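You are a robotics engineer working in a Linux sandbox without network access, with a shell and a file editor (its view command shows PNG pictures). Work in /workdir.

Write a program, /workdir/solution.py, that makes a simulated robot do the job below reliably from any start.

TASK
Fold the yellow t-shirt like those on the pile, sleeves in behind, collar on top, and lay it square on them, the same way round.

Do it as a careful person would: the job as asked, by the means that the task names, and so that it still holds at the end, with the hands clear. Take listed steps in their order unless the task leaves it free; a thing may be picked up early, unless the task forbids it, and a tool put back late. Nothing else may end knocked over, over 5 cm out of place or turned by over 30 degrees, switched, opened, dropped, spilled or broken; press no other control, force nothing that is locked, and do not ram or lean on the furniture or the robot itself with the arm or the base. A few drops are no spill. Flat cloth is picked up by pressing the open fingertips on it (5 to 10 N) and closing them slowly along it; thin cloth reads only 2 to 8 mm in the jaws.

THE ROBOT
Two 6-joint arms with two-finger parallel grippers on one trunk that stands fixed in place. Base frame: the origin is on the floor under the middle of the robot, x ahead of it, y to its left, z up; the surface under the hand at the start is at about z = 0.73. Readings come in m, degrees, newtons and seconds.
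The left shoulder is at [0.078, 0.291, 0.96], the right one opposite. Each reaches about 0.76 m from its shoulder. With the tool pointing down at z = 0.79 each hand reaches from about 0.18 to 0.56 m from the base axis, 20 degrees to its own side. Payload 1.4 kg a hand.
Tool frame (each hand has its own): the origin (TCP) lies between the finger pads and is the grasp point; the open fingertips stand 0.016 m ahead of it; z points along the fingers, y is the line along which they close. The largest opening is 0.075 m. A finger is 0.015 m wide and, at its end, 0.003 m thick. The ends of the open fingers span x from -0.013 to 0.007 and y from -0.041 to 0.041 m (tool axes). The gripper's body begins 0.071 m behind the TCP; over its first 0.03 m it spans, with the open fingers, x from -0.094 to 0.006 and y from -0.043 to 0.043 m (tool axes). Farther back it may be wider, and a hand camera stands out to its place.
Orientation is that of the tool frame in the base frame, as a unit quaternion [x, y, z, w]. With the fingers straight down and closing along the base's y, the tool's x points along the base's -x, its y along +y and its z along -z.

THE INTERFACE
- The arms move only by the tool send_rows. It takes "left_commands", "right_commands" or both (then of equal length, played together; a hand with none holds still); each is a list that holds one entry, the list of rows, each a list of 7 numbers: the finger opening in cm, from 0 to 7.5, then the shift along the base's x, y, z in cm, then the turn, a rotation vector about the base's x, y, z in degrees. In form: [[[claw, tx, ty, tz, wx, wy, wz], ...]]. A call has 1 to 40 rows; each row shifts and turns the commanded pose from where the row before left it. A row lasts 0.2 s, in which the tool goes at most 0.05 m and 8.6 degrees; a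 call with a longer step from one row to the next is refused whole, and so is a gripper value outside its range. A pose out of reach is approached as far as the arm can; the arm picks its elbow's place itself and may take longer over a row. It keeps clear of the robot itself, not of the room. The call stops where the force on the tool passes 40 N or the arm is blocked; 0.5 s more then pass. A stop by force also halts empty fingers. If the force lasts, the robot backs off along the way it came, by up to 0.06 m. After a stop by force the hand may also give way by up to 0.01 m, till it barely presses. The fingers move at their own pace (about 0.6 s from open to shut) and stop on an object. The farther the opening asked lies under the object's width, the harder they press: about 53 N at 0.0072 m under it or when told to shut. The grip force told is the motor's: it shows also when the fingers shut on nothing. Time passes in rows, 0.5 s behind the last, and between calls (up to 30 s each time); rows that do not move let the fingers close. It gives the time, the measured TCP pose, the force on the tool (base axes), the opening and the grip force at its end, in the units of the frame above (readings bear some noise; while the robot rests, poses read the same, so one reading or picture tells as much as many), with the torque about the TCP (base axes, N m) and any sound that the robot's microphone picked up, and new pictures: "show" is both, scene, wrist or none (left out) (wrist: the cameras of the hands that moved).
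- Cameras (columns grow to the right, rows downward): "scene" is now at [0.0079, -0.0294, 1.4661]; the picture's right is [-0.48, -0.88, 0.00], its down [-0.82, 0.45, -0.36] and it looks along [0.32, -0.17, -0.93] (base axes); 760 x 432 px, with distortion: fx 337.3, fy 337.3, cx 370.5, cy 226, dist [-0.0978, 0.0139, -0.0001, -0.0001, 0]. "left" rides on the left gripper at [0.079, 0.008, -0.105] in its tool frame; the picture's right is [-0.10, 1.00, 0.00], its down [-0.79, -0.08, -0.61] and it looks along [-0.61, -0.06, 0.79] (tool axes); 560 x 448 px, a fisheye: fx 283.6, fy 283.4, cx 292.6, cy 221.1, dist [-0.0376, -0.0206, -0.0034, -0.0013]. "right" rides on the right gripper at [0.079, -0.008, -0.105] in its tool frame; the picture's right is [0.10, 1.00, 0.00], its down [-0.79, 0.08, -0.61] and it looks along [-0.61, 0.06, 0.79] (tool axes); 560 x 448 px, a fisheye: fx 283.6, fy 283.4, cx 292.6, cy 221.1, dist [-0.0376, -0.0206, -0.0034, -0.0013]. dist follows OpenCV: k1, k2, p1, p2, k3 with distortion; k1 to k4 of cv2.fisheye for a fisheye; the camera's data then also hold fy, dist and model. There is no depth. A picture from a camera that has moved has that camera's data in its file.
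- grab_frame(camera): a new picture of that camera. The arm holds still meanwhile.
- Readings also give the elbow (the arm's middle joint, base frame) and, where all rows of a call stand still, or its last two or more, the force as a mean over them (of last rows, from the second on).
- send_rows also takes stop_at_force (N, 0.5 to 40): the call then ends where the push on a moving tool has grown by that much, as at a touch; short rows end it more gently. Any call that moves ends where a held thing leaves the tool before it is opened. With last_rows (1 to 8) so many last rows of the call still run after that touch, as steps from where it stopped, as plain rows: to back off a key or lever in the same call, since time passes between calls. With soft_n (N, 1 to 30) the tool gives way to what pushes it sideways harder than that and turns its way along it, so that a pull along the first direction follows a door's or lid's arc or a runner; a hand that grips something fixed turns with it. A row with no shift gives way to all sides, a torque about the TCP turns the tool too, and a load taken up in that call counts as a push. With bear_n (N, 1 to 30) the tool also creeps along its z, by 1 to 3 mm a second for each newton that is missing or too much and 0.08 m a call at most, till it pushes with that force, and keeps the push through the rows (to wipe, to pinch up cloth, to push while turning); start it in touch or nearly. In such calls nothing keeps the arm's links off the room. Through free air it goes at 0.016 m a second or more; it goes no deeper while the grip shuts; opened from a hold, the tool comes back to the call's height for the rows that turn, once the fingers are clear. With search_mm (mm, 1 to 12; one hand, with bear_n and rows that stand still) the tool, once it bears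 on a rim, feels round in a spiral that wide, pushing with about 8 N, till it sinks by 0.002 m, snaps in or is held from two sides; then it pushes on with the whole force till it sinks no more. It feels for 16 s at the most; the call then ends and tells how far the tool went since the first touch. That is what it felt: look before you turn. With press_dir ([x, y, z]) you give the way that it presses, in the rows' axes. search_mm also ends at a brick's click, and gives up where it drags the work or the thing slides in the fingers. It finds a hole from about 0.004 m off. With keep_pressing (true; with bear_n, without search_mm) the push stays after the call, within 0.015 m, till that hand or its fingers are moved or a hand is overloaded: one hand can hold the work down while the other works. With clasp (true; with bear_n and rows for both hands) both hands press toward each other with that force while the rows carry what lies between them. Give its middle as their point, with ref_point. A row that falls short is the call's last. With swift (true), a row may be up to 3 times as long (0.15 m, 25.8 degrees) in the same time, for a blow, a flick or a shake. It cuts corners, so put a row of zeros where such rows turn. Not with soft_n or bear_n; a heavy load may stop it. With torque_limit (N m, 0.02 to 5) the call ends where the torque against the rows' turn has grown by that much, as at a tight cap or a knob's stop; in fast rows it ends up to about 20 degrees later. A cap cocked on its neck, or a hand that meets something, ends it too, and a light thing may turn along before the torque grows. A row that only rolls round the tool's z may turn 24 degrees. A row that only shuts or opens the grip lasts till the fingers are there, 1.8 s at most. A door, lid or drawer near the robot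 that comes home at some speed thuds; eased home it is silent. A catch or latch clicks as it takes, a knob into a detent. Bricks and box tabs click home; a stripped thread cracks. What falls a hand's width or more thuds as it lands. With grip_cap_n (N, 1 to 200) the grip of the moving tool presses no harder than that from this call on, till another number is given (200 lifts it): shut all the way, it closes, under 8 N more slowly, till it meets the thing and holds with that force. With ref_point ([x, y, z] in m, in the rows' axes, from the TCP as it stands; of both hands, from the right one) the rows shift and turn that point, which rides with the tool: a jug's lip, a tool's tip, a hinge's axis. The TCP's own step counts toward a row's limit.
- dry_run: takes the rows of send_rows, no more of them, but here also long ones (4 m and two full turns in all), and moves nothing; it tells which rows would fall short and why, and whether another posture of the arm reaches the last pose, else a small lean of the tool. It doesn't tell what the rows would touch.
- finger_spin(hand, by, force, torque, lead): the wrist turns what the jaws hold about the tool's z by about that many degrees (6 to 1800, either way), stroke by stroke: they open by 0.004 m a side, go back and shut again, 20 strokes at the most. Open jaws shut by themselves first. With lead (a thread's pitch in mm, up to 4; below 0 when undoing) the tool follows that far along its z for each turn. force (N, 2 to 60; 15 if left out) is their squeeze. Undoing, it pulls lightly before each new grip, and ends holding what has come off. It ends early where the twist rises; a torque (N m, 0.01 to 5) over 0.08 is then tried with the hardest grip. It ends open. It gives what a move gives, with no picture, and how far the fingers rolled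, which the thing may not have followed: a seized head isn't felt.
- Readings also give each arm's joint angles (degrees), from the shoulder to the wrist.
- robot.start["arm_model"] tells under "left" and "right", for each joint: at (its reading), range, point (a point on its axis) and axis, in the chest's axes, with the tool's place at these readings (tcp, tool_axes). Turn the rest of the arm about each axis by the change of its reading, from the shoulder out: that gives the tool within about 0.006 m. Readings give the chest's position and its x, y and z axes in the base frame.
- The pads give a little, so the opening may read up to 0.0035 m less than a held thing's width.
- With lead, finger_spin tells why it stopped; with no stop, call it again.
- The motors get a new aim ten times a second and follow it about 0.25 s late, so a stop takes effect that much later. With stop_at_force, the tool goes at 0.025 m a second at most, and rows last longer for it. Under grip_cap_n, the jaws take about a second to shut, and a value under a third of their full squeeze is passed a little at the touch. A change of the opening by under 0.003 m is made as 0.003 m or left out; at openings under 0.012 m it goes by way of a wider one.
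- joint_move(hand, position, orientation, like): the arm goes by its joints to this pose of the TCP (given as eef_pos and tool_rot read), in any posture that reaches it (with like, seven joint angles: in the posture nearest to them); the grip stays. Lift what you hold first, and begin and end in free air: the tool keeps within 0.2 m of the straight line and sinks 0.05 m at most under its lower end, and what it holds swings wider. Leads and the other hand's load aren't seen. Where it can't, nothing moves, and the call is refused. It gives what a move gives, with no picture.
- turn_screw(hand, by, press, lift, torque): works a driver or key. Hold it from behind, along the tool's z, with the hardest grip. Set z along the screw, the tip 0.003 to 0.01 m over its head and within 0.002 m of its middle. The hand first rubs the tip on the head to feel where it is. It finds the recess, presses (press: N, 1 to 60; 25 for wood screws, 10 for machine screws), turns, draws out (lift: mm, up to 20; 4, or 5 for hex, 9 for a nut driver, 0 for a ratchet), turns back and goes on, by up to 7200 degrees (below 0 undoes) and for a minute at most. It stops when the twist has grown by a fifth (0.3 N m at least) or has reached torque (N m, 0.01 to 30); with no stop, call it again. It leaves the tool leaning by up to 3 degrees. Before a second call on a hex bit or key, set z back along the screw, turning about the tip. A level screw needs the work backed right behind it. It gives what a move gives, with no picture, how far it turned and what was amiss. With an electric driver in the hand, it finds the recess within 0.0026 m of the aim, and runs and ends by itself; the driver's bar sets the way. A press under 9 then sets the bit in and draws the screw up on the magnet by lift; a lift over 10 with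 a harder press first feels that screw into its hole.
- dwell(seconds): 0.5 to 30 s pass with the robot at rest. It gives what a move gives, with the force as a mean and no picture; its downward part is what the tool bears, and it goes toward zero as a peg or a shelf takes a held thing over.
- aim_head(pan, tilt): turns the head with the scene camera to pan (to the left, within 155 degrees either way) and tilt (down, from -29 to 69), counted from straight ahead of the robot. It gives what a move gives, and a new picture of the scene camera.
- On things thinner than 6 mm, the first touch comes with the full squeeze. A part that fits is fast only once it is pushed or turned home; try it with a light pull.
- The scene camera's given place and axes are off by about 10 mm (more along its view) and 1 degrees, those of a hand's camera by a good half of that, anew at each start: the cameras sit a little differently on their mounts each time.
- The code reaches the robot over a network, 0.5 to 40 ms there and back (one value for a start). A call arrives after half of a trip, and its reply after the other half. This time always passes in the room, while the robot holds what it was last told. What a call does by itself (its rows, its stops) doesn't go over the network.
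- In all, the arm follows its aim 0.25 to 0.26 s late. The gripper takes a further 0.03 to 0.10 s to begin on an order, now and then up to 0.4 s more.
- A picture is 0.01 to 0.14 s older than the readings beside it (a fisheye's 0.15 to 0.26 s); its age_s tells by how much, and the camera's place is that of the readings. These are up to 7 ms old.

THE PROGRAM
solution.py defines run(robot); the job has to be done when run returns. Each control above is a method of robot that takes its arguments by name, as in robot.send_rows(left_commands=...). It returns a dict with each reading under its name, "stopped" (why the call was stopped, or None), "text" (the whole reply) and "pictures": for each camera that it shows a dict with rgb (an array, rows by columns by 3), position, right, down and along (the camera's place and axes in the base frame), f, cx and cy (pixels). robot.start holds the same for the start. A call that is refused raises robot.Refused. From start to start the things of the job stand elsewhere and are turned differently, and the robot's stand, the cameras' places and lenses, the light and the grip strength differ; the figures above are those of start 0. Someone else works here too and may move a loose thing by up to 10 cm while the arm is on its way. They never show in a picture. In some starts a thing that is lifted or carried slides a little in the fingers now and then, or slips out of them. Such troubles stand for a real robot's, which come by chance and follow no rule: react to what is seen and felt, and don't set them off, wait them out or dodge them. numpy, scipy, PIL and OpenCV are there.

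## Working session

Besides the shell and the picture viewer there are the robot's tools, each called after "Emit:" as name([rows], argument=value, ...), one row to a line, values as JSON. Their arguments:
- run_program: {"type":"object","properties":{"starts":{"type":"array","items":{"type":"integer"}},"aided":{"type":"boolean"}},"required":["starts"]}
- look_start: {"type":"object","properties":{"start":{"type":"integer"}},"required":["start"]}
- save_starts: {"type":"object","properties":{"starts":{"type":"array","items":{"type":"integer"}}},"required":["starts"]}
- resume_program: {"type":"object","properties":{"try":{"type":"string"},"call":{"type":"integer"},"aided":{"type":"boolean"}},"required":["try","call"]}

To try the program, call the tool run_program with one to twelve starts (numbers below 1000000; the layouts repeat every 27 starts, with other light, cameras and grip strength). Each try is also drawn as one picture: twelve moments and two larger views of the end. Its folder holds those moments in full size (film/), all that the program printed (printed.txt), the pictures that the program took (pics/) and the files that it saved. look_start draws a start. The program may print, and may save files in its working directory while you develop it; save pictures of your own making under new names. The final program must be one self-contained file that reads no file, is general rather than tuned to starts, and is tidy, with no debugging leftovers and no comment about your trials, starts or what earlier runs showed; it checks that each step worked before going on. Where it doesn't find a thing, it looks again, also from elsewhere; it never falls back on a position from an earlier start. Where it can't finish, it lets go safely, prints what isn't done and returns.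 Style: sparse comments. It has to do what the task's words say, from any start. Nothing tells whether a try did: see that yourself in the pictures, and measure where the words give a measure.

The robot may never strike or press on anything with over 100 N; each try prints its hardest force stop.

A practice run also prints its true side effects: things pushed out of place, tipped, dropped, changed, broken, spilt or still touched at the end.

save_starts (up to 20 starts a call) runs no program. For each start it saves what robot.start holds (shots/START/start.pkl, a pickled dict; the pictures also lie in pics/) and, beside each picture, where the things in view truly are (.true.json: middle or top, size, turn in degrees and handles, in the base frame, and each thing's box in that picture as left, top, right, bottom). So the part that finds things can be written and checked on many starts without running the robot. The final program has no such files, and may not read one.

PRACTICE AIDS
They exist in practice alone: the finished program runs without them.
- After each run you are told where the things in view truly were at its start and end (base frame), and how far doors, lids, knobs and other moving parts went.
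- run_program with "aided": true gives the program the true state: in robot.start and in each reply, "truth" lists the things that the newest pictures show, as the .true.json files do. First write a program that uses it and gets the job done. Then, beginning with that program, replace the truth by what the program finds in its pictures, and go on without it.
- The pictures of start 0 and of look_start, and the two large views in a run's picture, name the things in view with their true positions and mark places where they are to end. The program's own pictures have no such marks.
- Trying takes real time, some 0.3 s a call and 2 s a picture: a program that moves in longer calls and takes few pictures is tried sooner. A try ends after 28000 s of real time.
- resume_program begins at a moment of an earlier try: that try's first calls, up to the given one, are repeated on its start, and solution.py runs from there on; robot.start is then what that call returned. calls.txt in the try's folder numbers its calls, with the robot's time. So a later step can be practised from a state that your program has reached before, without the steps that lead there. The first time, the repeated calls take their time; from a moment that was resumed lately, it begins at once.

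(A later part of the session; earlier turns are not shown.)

```bash
cd /workdir && ls && wc -l src/* && cat src/1_head.py src/2_kin.py
```

```text
b.py
b2.py
base.py
build.py
dry.py
exp.py
exp_010.py
exp_015.py
exp_016.py
exp_017.py
exp_018.py
exp_022.py
exp_fold1.py
fake.py
fit2.py
fit3.py
fit4.py
fitcol.py
fl.py
head.py
kin.py
kin_018.py
lg.sh
lib.py
look.py
m2.py
m2b.py
m2c.py
mk.py
old
pics
reach.py
rep.py
rt.py
runs
rz.py
scan.py
see.py
see_022.py
see_new.py
seq.py
seq2.py
setlay.py
setvar.py
sh.py
sh2.py
sh3.py
shots
solution.py
src
src_025
src_026
src_027
start0
t1.py
t10.py
t11.py
t12.py
t13.py
t14.py
t15.py
t16.py
t17.py
t18.py
t2.py
t3.py
t4.py
t5.py
t6.py
t7.py
t8.py
t9.py
tr.py
v
   77 src/1_head.py
  197 src/2_kin.py
  228 src/3_see.py
  506 src/4_job.py
   60 src/5_debug.py
 1068 total
"""Folds the flat t-shirt (sides under, then the lower half under) and lays it on the pile."""
import cv2
import numpy as np
from scipy.ndimage import binary_fill_holes, map_coordinates
from scipy.optimize import least_squares
from scipy.spatial.transform import Rotation as Rot

A = np.array
UP = A([0, 0, 1.0])
SIDE = {'left': 1, 'right': -1}
TABLE = 0.73
PILE_HEIGHT = 0.041
TIP = A([0.004, 0, 0.016])


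class Unfinished(Exception):
    """The job cannot go on."""


class Again(Unfinished):
    """A step has to begin anew."""


class Unseen(Again):
    """A thing has to be looked for from elsewhere."""


def unit(a):
    return A([np.cos(np.radians(a)), np.sin(np.radians(a)), 0])


def heading_of(d):
    return np.degrees(np.arctan2(d[1], d[0]))


def dot(a, b):
    return (a * b).sum(-1, keepdims=True)


def other(hand):
    return 'left' if hand == 'right' else 'right'


def turn(angles):
    """(yaw, tilt, lean): tilt points the fingers ahead along yaw, lean to the left of it."""
    a = np.asarray(angles, float)
    return Rot.from_euler('ZXY', a[..., [0, 2, 1]] * [1, 1, -1] + [0, 0, 180], degrees=True)


def angles_of(R):
    e = (R * turn((0, 0, 0)).inv()).as_euler('ZXY', degrees=True)
    return A([e[0], -e[2], e[1]])


class Frame:
    """A place and heading on the table: u runs toward the collar, v to the left of that."""

    def __init__(self, origin, heading):
        self.origin, self.heading = A([*origin[:2], TABLE]), heading
        self.e, self.n = unit(heading), unit(heading + 90)

    def at(self, u, v=0.0, z=0.0):
        return self.origin + self.e * u + self.n * v + UP * z

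    def local(self, P):
        return (P[..., :2] - self.origin[:2]) @ A([self.e[:2], self.n[:2]]).T

    def moved(self, u, v=0.0, angle=0.0):
        return Frame(self.at(u, v), self.heading + angle)

    def toward(self, goal, share):
        return Frame(self.origin + (goal.origin - self.origin) * share, self.heading + (goal.heading - self.heading) * share)

    def distance(self, frame):
        return np.linalg.norm(self.origin - frame.origin)


# ---------------------------------------------------------------- the arms' shape and reach

SHELL = A([[x, y, z, 0.004] for x in (-0.092, 0.004) for y in (-0.052, 0.052) for z in (-0.073, -0.101)]
          + [[0.079 + a, b, -0.105 + c, 0.004] for a in (-0.015, 0.015) for b in (-0.015, 0.015) for c in (-0.015, 0.015)]
          + [[-0.06, 0, -0.045, 0.006], [-0.03, 0, -0.02, 0.006], [-0.044, 0, -0.125, 0.033]])
HAND_BALLS = A([[-0.06, -0.025, -0.09, 0.022], [-0.06, 0.025, -0.09, 0.022], [-0.02, -0.02, -0.084, 0.022],
                [-0.02, 0.02, -0.084, 0.022], [-0.047, 0, -0.135, 0.027], [0.079, 0, -0.11, 0.018],
                [0.04, 0, -0.118, 0.008], [-0.02, 0, -0.035, 0.02], [0, 0, 0, 0.015]])
WRIST_BALLS = A([[0.005, 0.009, 0.031], [0.07, 0.021, 0.032], [0.074, -0.009, 0.03], [0.012, 0.078, 0.037],
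                 [0.009, 0.056, 0.045]])
FORE_BALLS = A([[0.008, 0, 0.044], [0.049, 0, 0.03], [0.09, 0.02, 0.033], [0.13, 0.035, 0.038], [0.17, 0.04, 0.04],
                [0.21, 0.04, 0.04], [0.252, 0, 0.05]])
RADII = np.r_[HAND_BALLS[:, 3], WRIST_BALLS[:, 2], FORE_BALLS[:, 2], 0.07, 0.05, 0.045, 0.045]
UPPER, FORE, WRIST = 0.264, 0.2521, 0.0739
STIFFNESS = A([80, 85, 100, 18, 20, 30])


def chain(hand, tip, M):
    """Joint places, joint axes and joint overshoots of an arm, for tool axes M (n, 3, 3)."""
    base = A([0.06, 0.3 * SIDE[hand], 0.96])
    wrist = tip - M @ (TIP + [0.044, 0, 0.1675])
    er = (wrist - base) * [1, 1, 0]
    er /= np.sqrt(dot(er, er))
    z = M[..., 2]
    pitch = np.arctan2(dot(z, er), z[:, 2:]) % (2 * np.pi)
    fore = wrist - WRIST * (np.sin(pitch) * er + np.cos(pitch) * UP)
    r, h = dot(fore - base, er) - 0.02, fore[:, 2:] - base[2]
    span = np.hypot(r, h)
    bend = np.arccos(np.clip((span ** 2 - UPPER ** 2 - FORE ** 2) / (2 * UPPER * FORE), -1, 1))
    q2 = np.arctan2(r, h) - np.arctan2(FORE * np.sin(bend), UPPER + FORE * np.cos(bend))
    q4 = np.degrees(pitch - q2 - bend) - 13.74
    out = np.sin(pitch) * UP - np.cos(pitch) * er
    q6 = np.degrees(np.arctan2(dot(M[..., 1], out), -dot(M[..., 0], out)))
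    shoulder = base + 0.02 * er
    elbow = shoulder + UPPER * (np.sin(q2) * er + np.cos(q2) * UP)
    across = np.cross(UP, er)
    places = np.stack([base + 0 * er, shoulder, elbow, fore, wrist, wrist], 1)
    axes = np.stack([UP + 0 * er, across, across, across, out, z], 1)
    return places, axes, np.hstack([span - 0.497, 0.15 - span, 0.002 * (abs(q4) - 82), 0.002 * (abs(q6) - 112)])


def pressing(hand, tip, R, force):
    """The pose to ask of the soft joints so that the tip stays in its pose and presses down with this force."""
    if not force:
        return tip, R
    places, axes, _ = chain(hand, tip, R.as_matrix()[None])
    bends = -force * np.cross(axes[0], tip - places[0])[:, 2] / STIFFNESS
    for place, axis, bend in list(zip(places[0], axes[0], bends))[::-1]:
        spin = Rot.from_rotvec(axis * bend)
        tip, R = place + spin.apply(tip - place), spin * R
    return tip, R


def arm_balls(hand, tip, M):
    places, axes, joints = chain(hand, tip, M)
    shoulder, elbow, fore, wrist = (places[:, i, None] for i in range(1, 5))
    along = (elbow - fore) / FORE
    balls = [tip + (HAND_BALLS[:, :3] - TIP) @ M.transpose(0, 2, 1),
             wrist + WRIST_BALLS[:, :1] * axes[:, 4, None] + WRIST_BALLS[:, 1:2] * (fore - wrist) / WRIST,
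             fore + FORE_BALLS[:, :1] * along + FORE_BALLS[:, 1:2] * np.cross(axes[:, 2, None], along),
             shoulder + (elbow - shoulder) * A([[0], [0.25], [0.5], [0.75]])]
    return np.hstack(balls), joints


def outside(*gaps):
    g = np.stack(gaps)
    return np.sqrt((np.maximum(g, 0) ** 2).sum(0)) + np.minimum(g.max(0), 0)


class Stop:
    """A point of a path: fingertip places on the map, tool angles and opening (cm) by hand."""

    def __init__(self, tips, angles=None, claw=None, press=0.0, step=0.04, rows=1):
        self.tips, self.angles, self.press, self.step, self.rows = tips, angles or {}, press, step, rows
        self.claw = claw if isinstance(claw, dict) else {} if claw is None else dict.fromkeys(tips, claw)


class Room:
    """What the arms have to keep clear of: table, walls, sill, stand, pile and each other."""

    def __init__(self, drift, wall, pile):
        self.drift, self.wall, self.pile, self.pile_height = drift, wall, pile, PILE_HEIGHT
        self.side = max(0.58, pile.origin[1] + 0.25)

    def strain(self, tips, angles):
        """Overshoots (m) of reach and clearance for angles (n, hands, 3)."""
        over, arms = [], []
        for i, (hand, tip) in enumerate(tips.items()):
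            M = turn(angles[:, i]).as_matrix()
            tip = tip - self.drift[hand]
            balls, joints = arm_balls(hand, tip, M)
            arms.append(balls)
            P = np.hstack([tip + (SHELL[:, :3] - TIP) @ M.transpose(0, 2, 1), balls[:, 9:15]])
            x, y, z = np.moveaxis(P, -1, 0)
            stand = np.minimum(outside(x - 0.165, z - 0.865, 0.79 - z), outside(np.hypot(x - 0.06, abs(y) - 0.3) - 0.068, z - 1.02))
            P = P + self.drift[hand]
            x, y, z = np.moveaxis(P, -1, 0)
            u, v = np.moveaxis(abs(self.pile.local(P)), -1, 0)
            gaps = [np.where(np.arange(P.shape[1]) < 16, z - TABLE, 1), self.wall - x, self.side - y, stand,
                    outside(self.wall - 0.062 - x, abs(z - 0.915) - 0.02) - 0.014,
                    outside(u - 0.105, v - 0.095, z - TABLE - self.pile_height)]
            over += [joints, 0.012 - (np.stack(gaps, 1) - np.r_[SHELL[:, 3], RADII[9:15] + 0.003]).min(2)]
        if len(arms) == 2:
            apart = np.linalg.norm(arms[0][:, :, None] - arms[1][:, None], axis=3) - RADII[:, None] - RADII
            over.append(0.036 - apart.min((1, 2))[:, None])
        return np.hstack(over)

    def postures(self, stop, stiff=(1.5, 1, 1), guess=None):
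        """The angles nearest to the stop's that are in reach and clear, their overshoot and their cost."""
        hands = list(stop.tips)
        wish = A([stop.angles[h] for h in hands], float).ravel()
        weight = A([stiff[h] if isinstance(stiff, dict) else stiff for h in hands]).ravel()

        def cost(X):
            over = self.strain(stop.tips, X.reshape(len(X), -1, 3))
            return np.hstack([(X - wish) * weight, 8000 * np.maximum(over, 0)])

        def slope(x):
            c = cost(np.vstack([x, x + 0.05 * np.eye(len(x))]))
            return (c[1:] - c[0]).T / 0.05

        first = A([{**stop.angles, **(guess or {})}[h] for h in hands], float).ravel()
        best = None
        for k in ([0, 0, 0], [0, 20, 0], [0, -12, 0], [25, 10, 0], [-25, 10, 0]):
            fit = least_squares(lambda x: cost(x[None])[0], first + np.tile(k, len(hands)), slope, max_nfev=25, xtol=1e-3, ftol=1e-3)
            if best is None or fit.cost < best.cost:
                best = fit
            if best.fun[len(wish):].max() < 12:
                break
        return dict(zip(hands, best.x.reshape(-1, 3))), best.fun[len(wish):].max() / 8000, best.cost

    def route(self, stops, stiff=(1.5, 1, 1), guess=None):
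        for stop in stops:
            stop.angles = guess = self.postures(stop, stiff, guess)[0]
        return stops


class Arms:
    """Plays paths as rows. A hand's drift is its fingertips' place on the map less their reading."""

    def __init__(self, robot):
        self.robot, self.last = robot, robot.start
        self.aim = {h: self.read(h) for h in SIDE}
        self.asked = dict(self.aim)
        self.claw = {h: min(7.5, 100 * self.gap(h)) for h in SIDE}
        self.drift = {h: np.zeros(3) for h in SIDE}

    def read(self, hand):
        R = Rot.from_quat(self.last[hand + '_tool_rot'])
        return A(self.last[hand + '_eef_pos']) + R.apply(TIP), R

    def gap(self, hand):
        return self.last[hand + '_finger_gap']

    def tip(self, hand):
        return self.aim[hand][0] + self.drift[hand]

    def angles(self):
        return {h: angles_of(self.aim[h][1]) for h in SIDE}

    def rows(self, stops):
        rows = {h: [] for h in SIDE if any(h in stop.tips for stop in stops)}
        for stop in stops:
            before, claws = dict(self.asked), dict(self.claw)
            for h, tip in stop.tips.items():
                self.aim[h] = tip - self.drift[h], turn(stop.angles[h]) if h in stop.angles else self.aim[h][1]
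                self.asked[h] = pressing(h, *self.aim[h], stop.press)
            self.claw.update(stop.claw)
            shifts = {h: self.asked[h][0] - before[h][0] for h in rows}
            spins = {h: (self.asked[h][1] * before[h][1].inv()).as_rotvec(degrees=True) for h in rows}
            n = int(np.ceil(max(stop.rows, *(np.linalg.norm(shifts[h]) / stop.step for h in rows),
                                *(np.linalg.norm(spins[h]) / 8 for h in rows))))
            f = np.arange(n + 1)[:, None] / n
            for h in rows:
                tcp = shifts[h] * f - (Rot.from_rotvec(spins[h] * f, degrees=True) * before[h][1]).apply(TIP)
                claw = np.clip(claws[h] + (self.claw[h] - claws[h]) * f[1:], 0, 7.5)
                rows[h] += np.hstack([claw, 100 * np.diff(tcp, axis=0), np.tile(spins[h] / n, (n, 1))]).tolist()
        return rows

    def go(self, stops, show=None):
        """True if the whole path was played."""
        rows = self.rows(stops)
        count = len(next(iter(rows.values())))
        for i in range(0, count, 40):
            extra = {'show': show} if show and i + 40 >= count else {}
            self.last = self.robot.send_rows(**{h + '_commands': [r[i:i + 40]] for h, r in rows.items()}, **extra)
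            if self.last['stopped'] or 'out of reach' in self.last['text']:
                for h in rows:
                    self.aim[h] = self.asked[h] = self.read(h)
                return False
        return True

    def must(self, stops, show=None):
        if not self.go(stops, show):
            raise Again('an arm is held up on its way')
```

```bash
cd /workdir && cat src/3_see.py
```

```text
# ---------------------------------------------------------------- seeing

RES = 0.002
ORIGIN = A([0.08, -0.56])
GRID = ORIGIN + RES * np.stack(np.mgrid[:370, :660], -1)
HALF = [(0, 0.1505), (0.232, 0.15), (0.217, 0.187), (0.299, 0.238), (0.323, 0.2), (0.347, 0.157), (0.361, 0.122),
        (0.382, 0.069), (0.397, 0.051), (0.387, 0.031), (0.384, 0.012)]
OUTLINE = HALF + [(u, -v) for u, v in HALF[::-1]]
LENGTH, PRINT = 0.397, 0.269


def axes_of(cam):
    return A([cam['right'], cam['down'], cam['along']])


def project(cam, P):
    x, y, z = np.moveaxis((P - cam['position']) @ axes_of(cam).T, -1, 0)
    k = cam['dist']
    if cam['model'] == 'fisheye':
        r = np.hypot(x, y) + 1e-12
        t = np.arctan2(r, z)
        scale = t * np.polyval([*k[3::-1], 1], t * t) / r
    else:
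        z = np.maximum(z, 0.05)
        scale = np.polyval([k[4], k[1], k[0], 1], np.minimum((x * x + y * y) / z ** 2, 3)) / z
    return np.stack([cam['f'] * x * scale + cam['cx'], cam['fy'] * y * scale + cam['cy']], -1)


def fisheye_rays(cam, pixels):
    p = (pixels - [cam['cx'], cam['cy']]) / [cam['f'], cam['fy']]
    r = t = np.sqrt(dot(p, p)) + 1e-9
    for _ in range(8):
        t = r / np.polyval([*cam['dist'][3::-1], 1], np.minimum(t * t, 1.3))
    return np.hstack([p / r * np.sin(t), np.cos(t)]) @ axes_of(cam)


def morph(mask, kind, size):
    return cv2.morphologyEx(mask.astype('u1'), kind, np.ones((size, size), 'u1')) > 0


def colours(rgb):
    """Masks of the cloth, and of the green and red parts of its print."""
    r, g, b = np.moveaxis(cv2.GaussianBlur(np.ascontiguousarray(rgb), (0, 0), 0.7).astype('f4'), -1, 0)
    top, tint, size = np.maximum(r, g) + 12, np.log((r + 4) / (g + 4)), rgb.shape[0] // 5 | 1
    yellow = (np.minimum(r, g) - b) / top > 0.3
    plain = (yellow & (abs(tint - 0.15) < 0.2)).astype('f4')
    usual = (cv2.blur(tint * plain, (size, size)) + 0.0015) / (cv2.blur(plain, (size, size)) + 0.01)
    inside = morph(yellow, cv2.MORPH_CLOSE, size)
    green = inside & (tint < usual - 0.27) & ((g - b) / top > 0.14)
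    red = inside & (tint > np.maximum(usual + 0.27, 0.38)) & ((r - b) / top > 0.45)
    return morph(yellow | green | red, cv2.MORPH_CLOSE, 3), green, red


def largest(mask):
    """The mask without its lesser pieces."""
    _, label, stats, _ = cv2.connectedComponentsWithStats(mask.astype('u1'))
    area = np.r_[0, stats[1:, cv2.CC_STAT_AREA]]
    return (area > 0.3 * area.max())[label]


def pieces(mask, least):
    count, label, stats, _ = cv2.connectedComponentsWithStats(mask.astype('u1'))
    return [label == i for i in range(1, count) if stats[i, cv2.CC_STAT_AREA] * RES ** 2 > least]


def border(mask):
    """Places (row, column) half way between the pixels of a mask and their neighbours outside it."""
    return np.vstack([np.argwhere(mask[1:] != mask[:-1]) + [0.5, 0], np.argwhere(mask[:, 1:] != mask[:, :-1]) + [0, 0.5]])


def distance_field(mask):
    outer, inner = (cv2.distanceTransform(m.astype('u1'), cv2.DIST_L2, 0) for m in (~mask, mask))
    field = np.where(mask, 0.5 - inner, np.minimum(outer, 200) - 0.5) * RES
    return lambda P: map_coordinates(field, ((P[:, :2] - ORIGIN) / RES).T, order=1, mode='nearest')


def drawn(shirt):
    corners = (A([shirt.at(u, v)[:2] for u, v in OUTLINE]) - ORIGIN)[:, ::-1] / RES
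    return cv2.fillPoly(np.zeros(GRID.shape[:2], 'u1'), [np.round(corners * 16).astype('i4')], 1, shift=4) > 0


class Layer:
    """Edges on the map that a hand camera's edges of the same colour mask are matched with."""

    def __init__(self, colour, mask, height, blur, trusted=None):
        self.colour, self.field, self.z, self.blur = colour, distance_field(mask), TABLE + height, blur
        self.trusted = trusted or (lambda P: True)


class View:
    """The scene picture as seen from straight above, true for things of the given height."""

    def __init__(self, cam, height):
        self.height = height
        pixels = project(cam, np.dstack([GRID, np.full(GRID.shape[:2], TABLE + height)])).astype('f4')
        self.rgb = cv2.remap(np.ascontiguousarray(cam['rgb']), pixels[..., 0], pixels[..., 1], cv2.INTER_CUBIC)
        self.cloth, self.green, self.red = colours(self.rgb)

    def prints(self):
        """A frame for each print in view, at the middle of its green part."""
        pots = [GRID[m].mean(0) for m in pieces(self.red, 2e-4)]
        found = []
        for m in pieces(morph(self.green, cv2.MORPH_DILATE, 3), 8e-4):
            plant = GRID[m & self.green].mean(0)
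            pot = min(pots, key=lambda p: np.linalg.norm(p - plant), default=plant)
            if 0.025 < np.linalg.norm(plant - pot) < 0.07:
                found.append(Frame(plant, heading_of(plant - pot)))
        return found

    def garment(self, mark):
        """The cloth that bears this print."""
        cell = tuple(np.round((mark.origin[:2] - ORIGIN) / RES).astype(int))
        for m in pieces(morph(self.cloth, cv2.MORPH_OPEN, 3), 0.01):
            m = binary_fill_holes(m)
            if m[cell]:
                return m
        raise Unseen('no cloth is seen round the print')

    def sides(self, frame, mask, rows):
        """The left and right edges (v) of the cloth at these places along it (u)."""
        u, v = frame.local(GRID[mask]).T
        bands = [v[abs(u - row) < 0.004] for row in rows]
        return A([(b.max(), b.min()) if len(b) else (0, 0) for b in bands])

    def straightened(self, mark, mask, first, last):
        """The print's frame, set on the line midway between the cloth's sides."""
        rows = np.linspace(first, last, 15)
        middle = self.sides(mark, mask, rows).mean(1)
        i, j = np.triu_indices(len(rows), 3)
        slope = np.median((middle[j] - middle[i]) / (rows[j] - rows[i]))
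        return mark.moved(0, np.median(middle - slope * rows), np.degrees(slope))

    def print_layers(self, blur):
        return [Layer(1, self.green, self.height, blur), Layer(2, self.red, self.height, blur)]

    def wall(self, shirt):
        """The mat's far edge shows where the wall begins."""
        collar = shirt.at(LENGTH)
        level = np.log(np.median(self.rgb[:, abs(GRID[0, :, 1] - collar[1]) < 0.17, 0], 1) + 8.0)
        x, rise = GRID[2:-2, 0, 0], level[4:] - level[:-4]
        edges = x[(x > collar[0] + 0.006) & (x < collar[0] + 0.25) & (rise > 0.13)]
        return (edges[0] if len(edges) else collar[0]) + 0.017

    def flat_shirt(self, mark, folded=0):
        """The frame of a flat shirt (origin at the hem), the share of its outline that agrees, and its scale."""
        def open_part(uv):
            return (uv[:, 0] > 0.06) & (abs(uv[:, 1]) < 0.27) & (uv[:, 1] * folded < 0.045)

        model, frame = Frame((0.3, 0), 0), mark.moved(-PRINT)
        field = distance_field(drawn(model))
        P = ORIGIN + RES * border(self.garment(mark))
        P = P[open_part(frame.local(P))]

        def misses(x):
            return np.r_[field(Frame(x[:2], x[2]).local(P) / x[3] + model.origin[:2]), (x[3] - 1) * (5 if folded else 0.2)]

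        x = [*frame.origin[:2], frame.heading, 1]
        for scale in (0.01, 0.003):
            x = least_squares(misses, x, loss='soft_l1' if scale > 0.005 else 'cauchy', f_scale=scale, x_scale=[0.01, 0.01, 2, 0.02]).x
        frame = Frame(x[:2], x[2]).moved((x[3] - 1) * PRINT)
        rim = ORIGIN + RES * border(drawn(frame))
        return frame, np.mean(abs(distance_field(self.cloth)(rim[open_part(frame.local(rim))])) < 0.012), x[3]


def finger_ends(tip, R, gap):
    return tip + R.apply([[0.003, s * (gap / 2 + 0.0015), 0] for s in (-1, 1)])


def lens_shift(cam, tip, R, gap):
    """The hand camera's true place less its given one (tool axes), from the dark fingertips against the cloth."""
    red = cv2.GaussianBlur(np.ascontiguousarray(cam['rgb']), (0, 0), 0.6)[..., 0].astype('f4')
    ends, seen = finger_ends(tip, R, gap), []
    for col, row in np.round(project(cam, ends)).astype(int):
        patch = red[row - 45:row + 55, col - 45:col + 46]
        dark = patch < 0.5 * (np.percentile(patch[:12], 30) + np.percentile(patch[-15:], 10))
        label = cv2.connectedComponents(dark.astype('u1'))[1]
        finger = np.argwhere(label == np.bincount(label[-1], dark[-1]).argmax())
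        top = finger[:, 0].min()
        if top < 3:
            return None
        seen.append([col - 45 + finger[finger[:, 0] < top + 3, 1].mean(), row - 45 + top])
    rays = fisheye_rays(cam, A(seen))
    across = np.eye(3) - rays[:, :, None] * rays[:, None]
    shift = R.inv().apply(np.linalg.solve(across.sum(0), np.einsum('nij,nj->i', across, ends)) - cam['position'])
    return shift if np.linalg.norm(shift) < 0.035 else None


def locate(cam, tip, R, gap, layers, prior, doubt):
    """The fingertips' place on the map less their reading, and the share of the picture's edges that agree."""
    cloth, *prints = colours(cam['rgb'])
    masks = [binary_fill_holes(morph(largest(cloth), cv2.MORPH_CLOSE, 7)), *prints]
    ends = project(cam, finger_ends(tip, R, gap))
    middle, span = ends.mean(0), abs(ends[1, 0] - ends[0, 0]) / 2
    sets = []
    for layer in layers:
        pixels = border(masks[layer.colour])[::5, ::-1]
        right, down = (pixels - middle).T
        free = ((down < -12) | (abs(right) > span + 25 + 0.8 * down)) & (down < 110)
        free &= np.hypot(pixels[:, 0] - cam['cx'], pixels[:, 1] - cam['cy']) < 0.93 * cam['f']
        rays = fisheye_rays(cam, pixels[free])
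        reach = (layer.z - cam['position'][2]) / np.minimum(rays[:, 2], -1e-3)
        P = cam['position'] + prior + rays * reach[:, None]
        keep = (reach < 0.35) & (rays[:, 2] < -0.25) & (abs(layer.field(P)) < 0.1) & layer.trusted(P)
        sets.append((rays[keep], layer, np.hypot(layer.blur, 0.007 * reach[keep] / rays[keep, 2])))
    count = sum(len(rays) for rays, *_ in sets)
    if count < 25:
        return prior, 0.0

    def misses(x):
        spin = Rot.from_rotvec(x[3:]).as_matrix()
        eye, out = tip + x[:3] + spin @ (cam['position'] - tip), []
        for rays, layer, blur in sets:
            rays = rays @ spin.T
            out.append(layer.field(eye + rays * (layer.z - eye[2]) / np.minimum(rays[:, 2:], -0.05)) / blur)
        return np.concatenate(out)

    spread = A([doubt, doubt, 0.003, 0.05, 0.05, 0.06])
    x = start = np.r_[prior, 0, 0, 0]
    for wide in (8, 3, 1.2):
        def cost(x):
            m = misses(x)
            return np.r_[np.sign(m) * wide * np.sqrt(np.log1p((m / wide) ** 2) * 25 / count), (x - start) / spread]

        x = least_squares(cost, x, x_scale=spread, max_nfev=25, xtol=1e-4, ftol=1e-4).x
    locate.info = x, count  # DEBUG
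    return x[:3] * [1, 1, 0], np.mean(abs(misses(x)) < 1.5)
```

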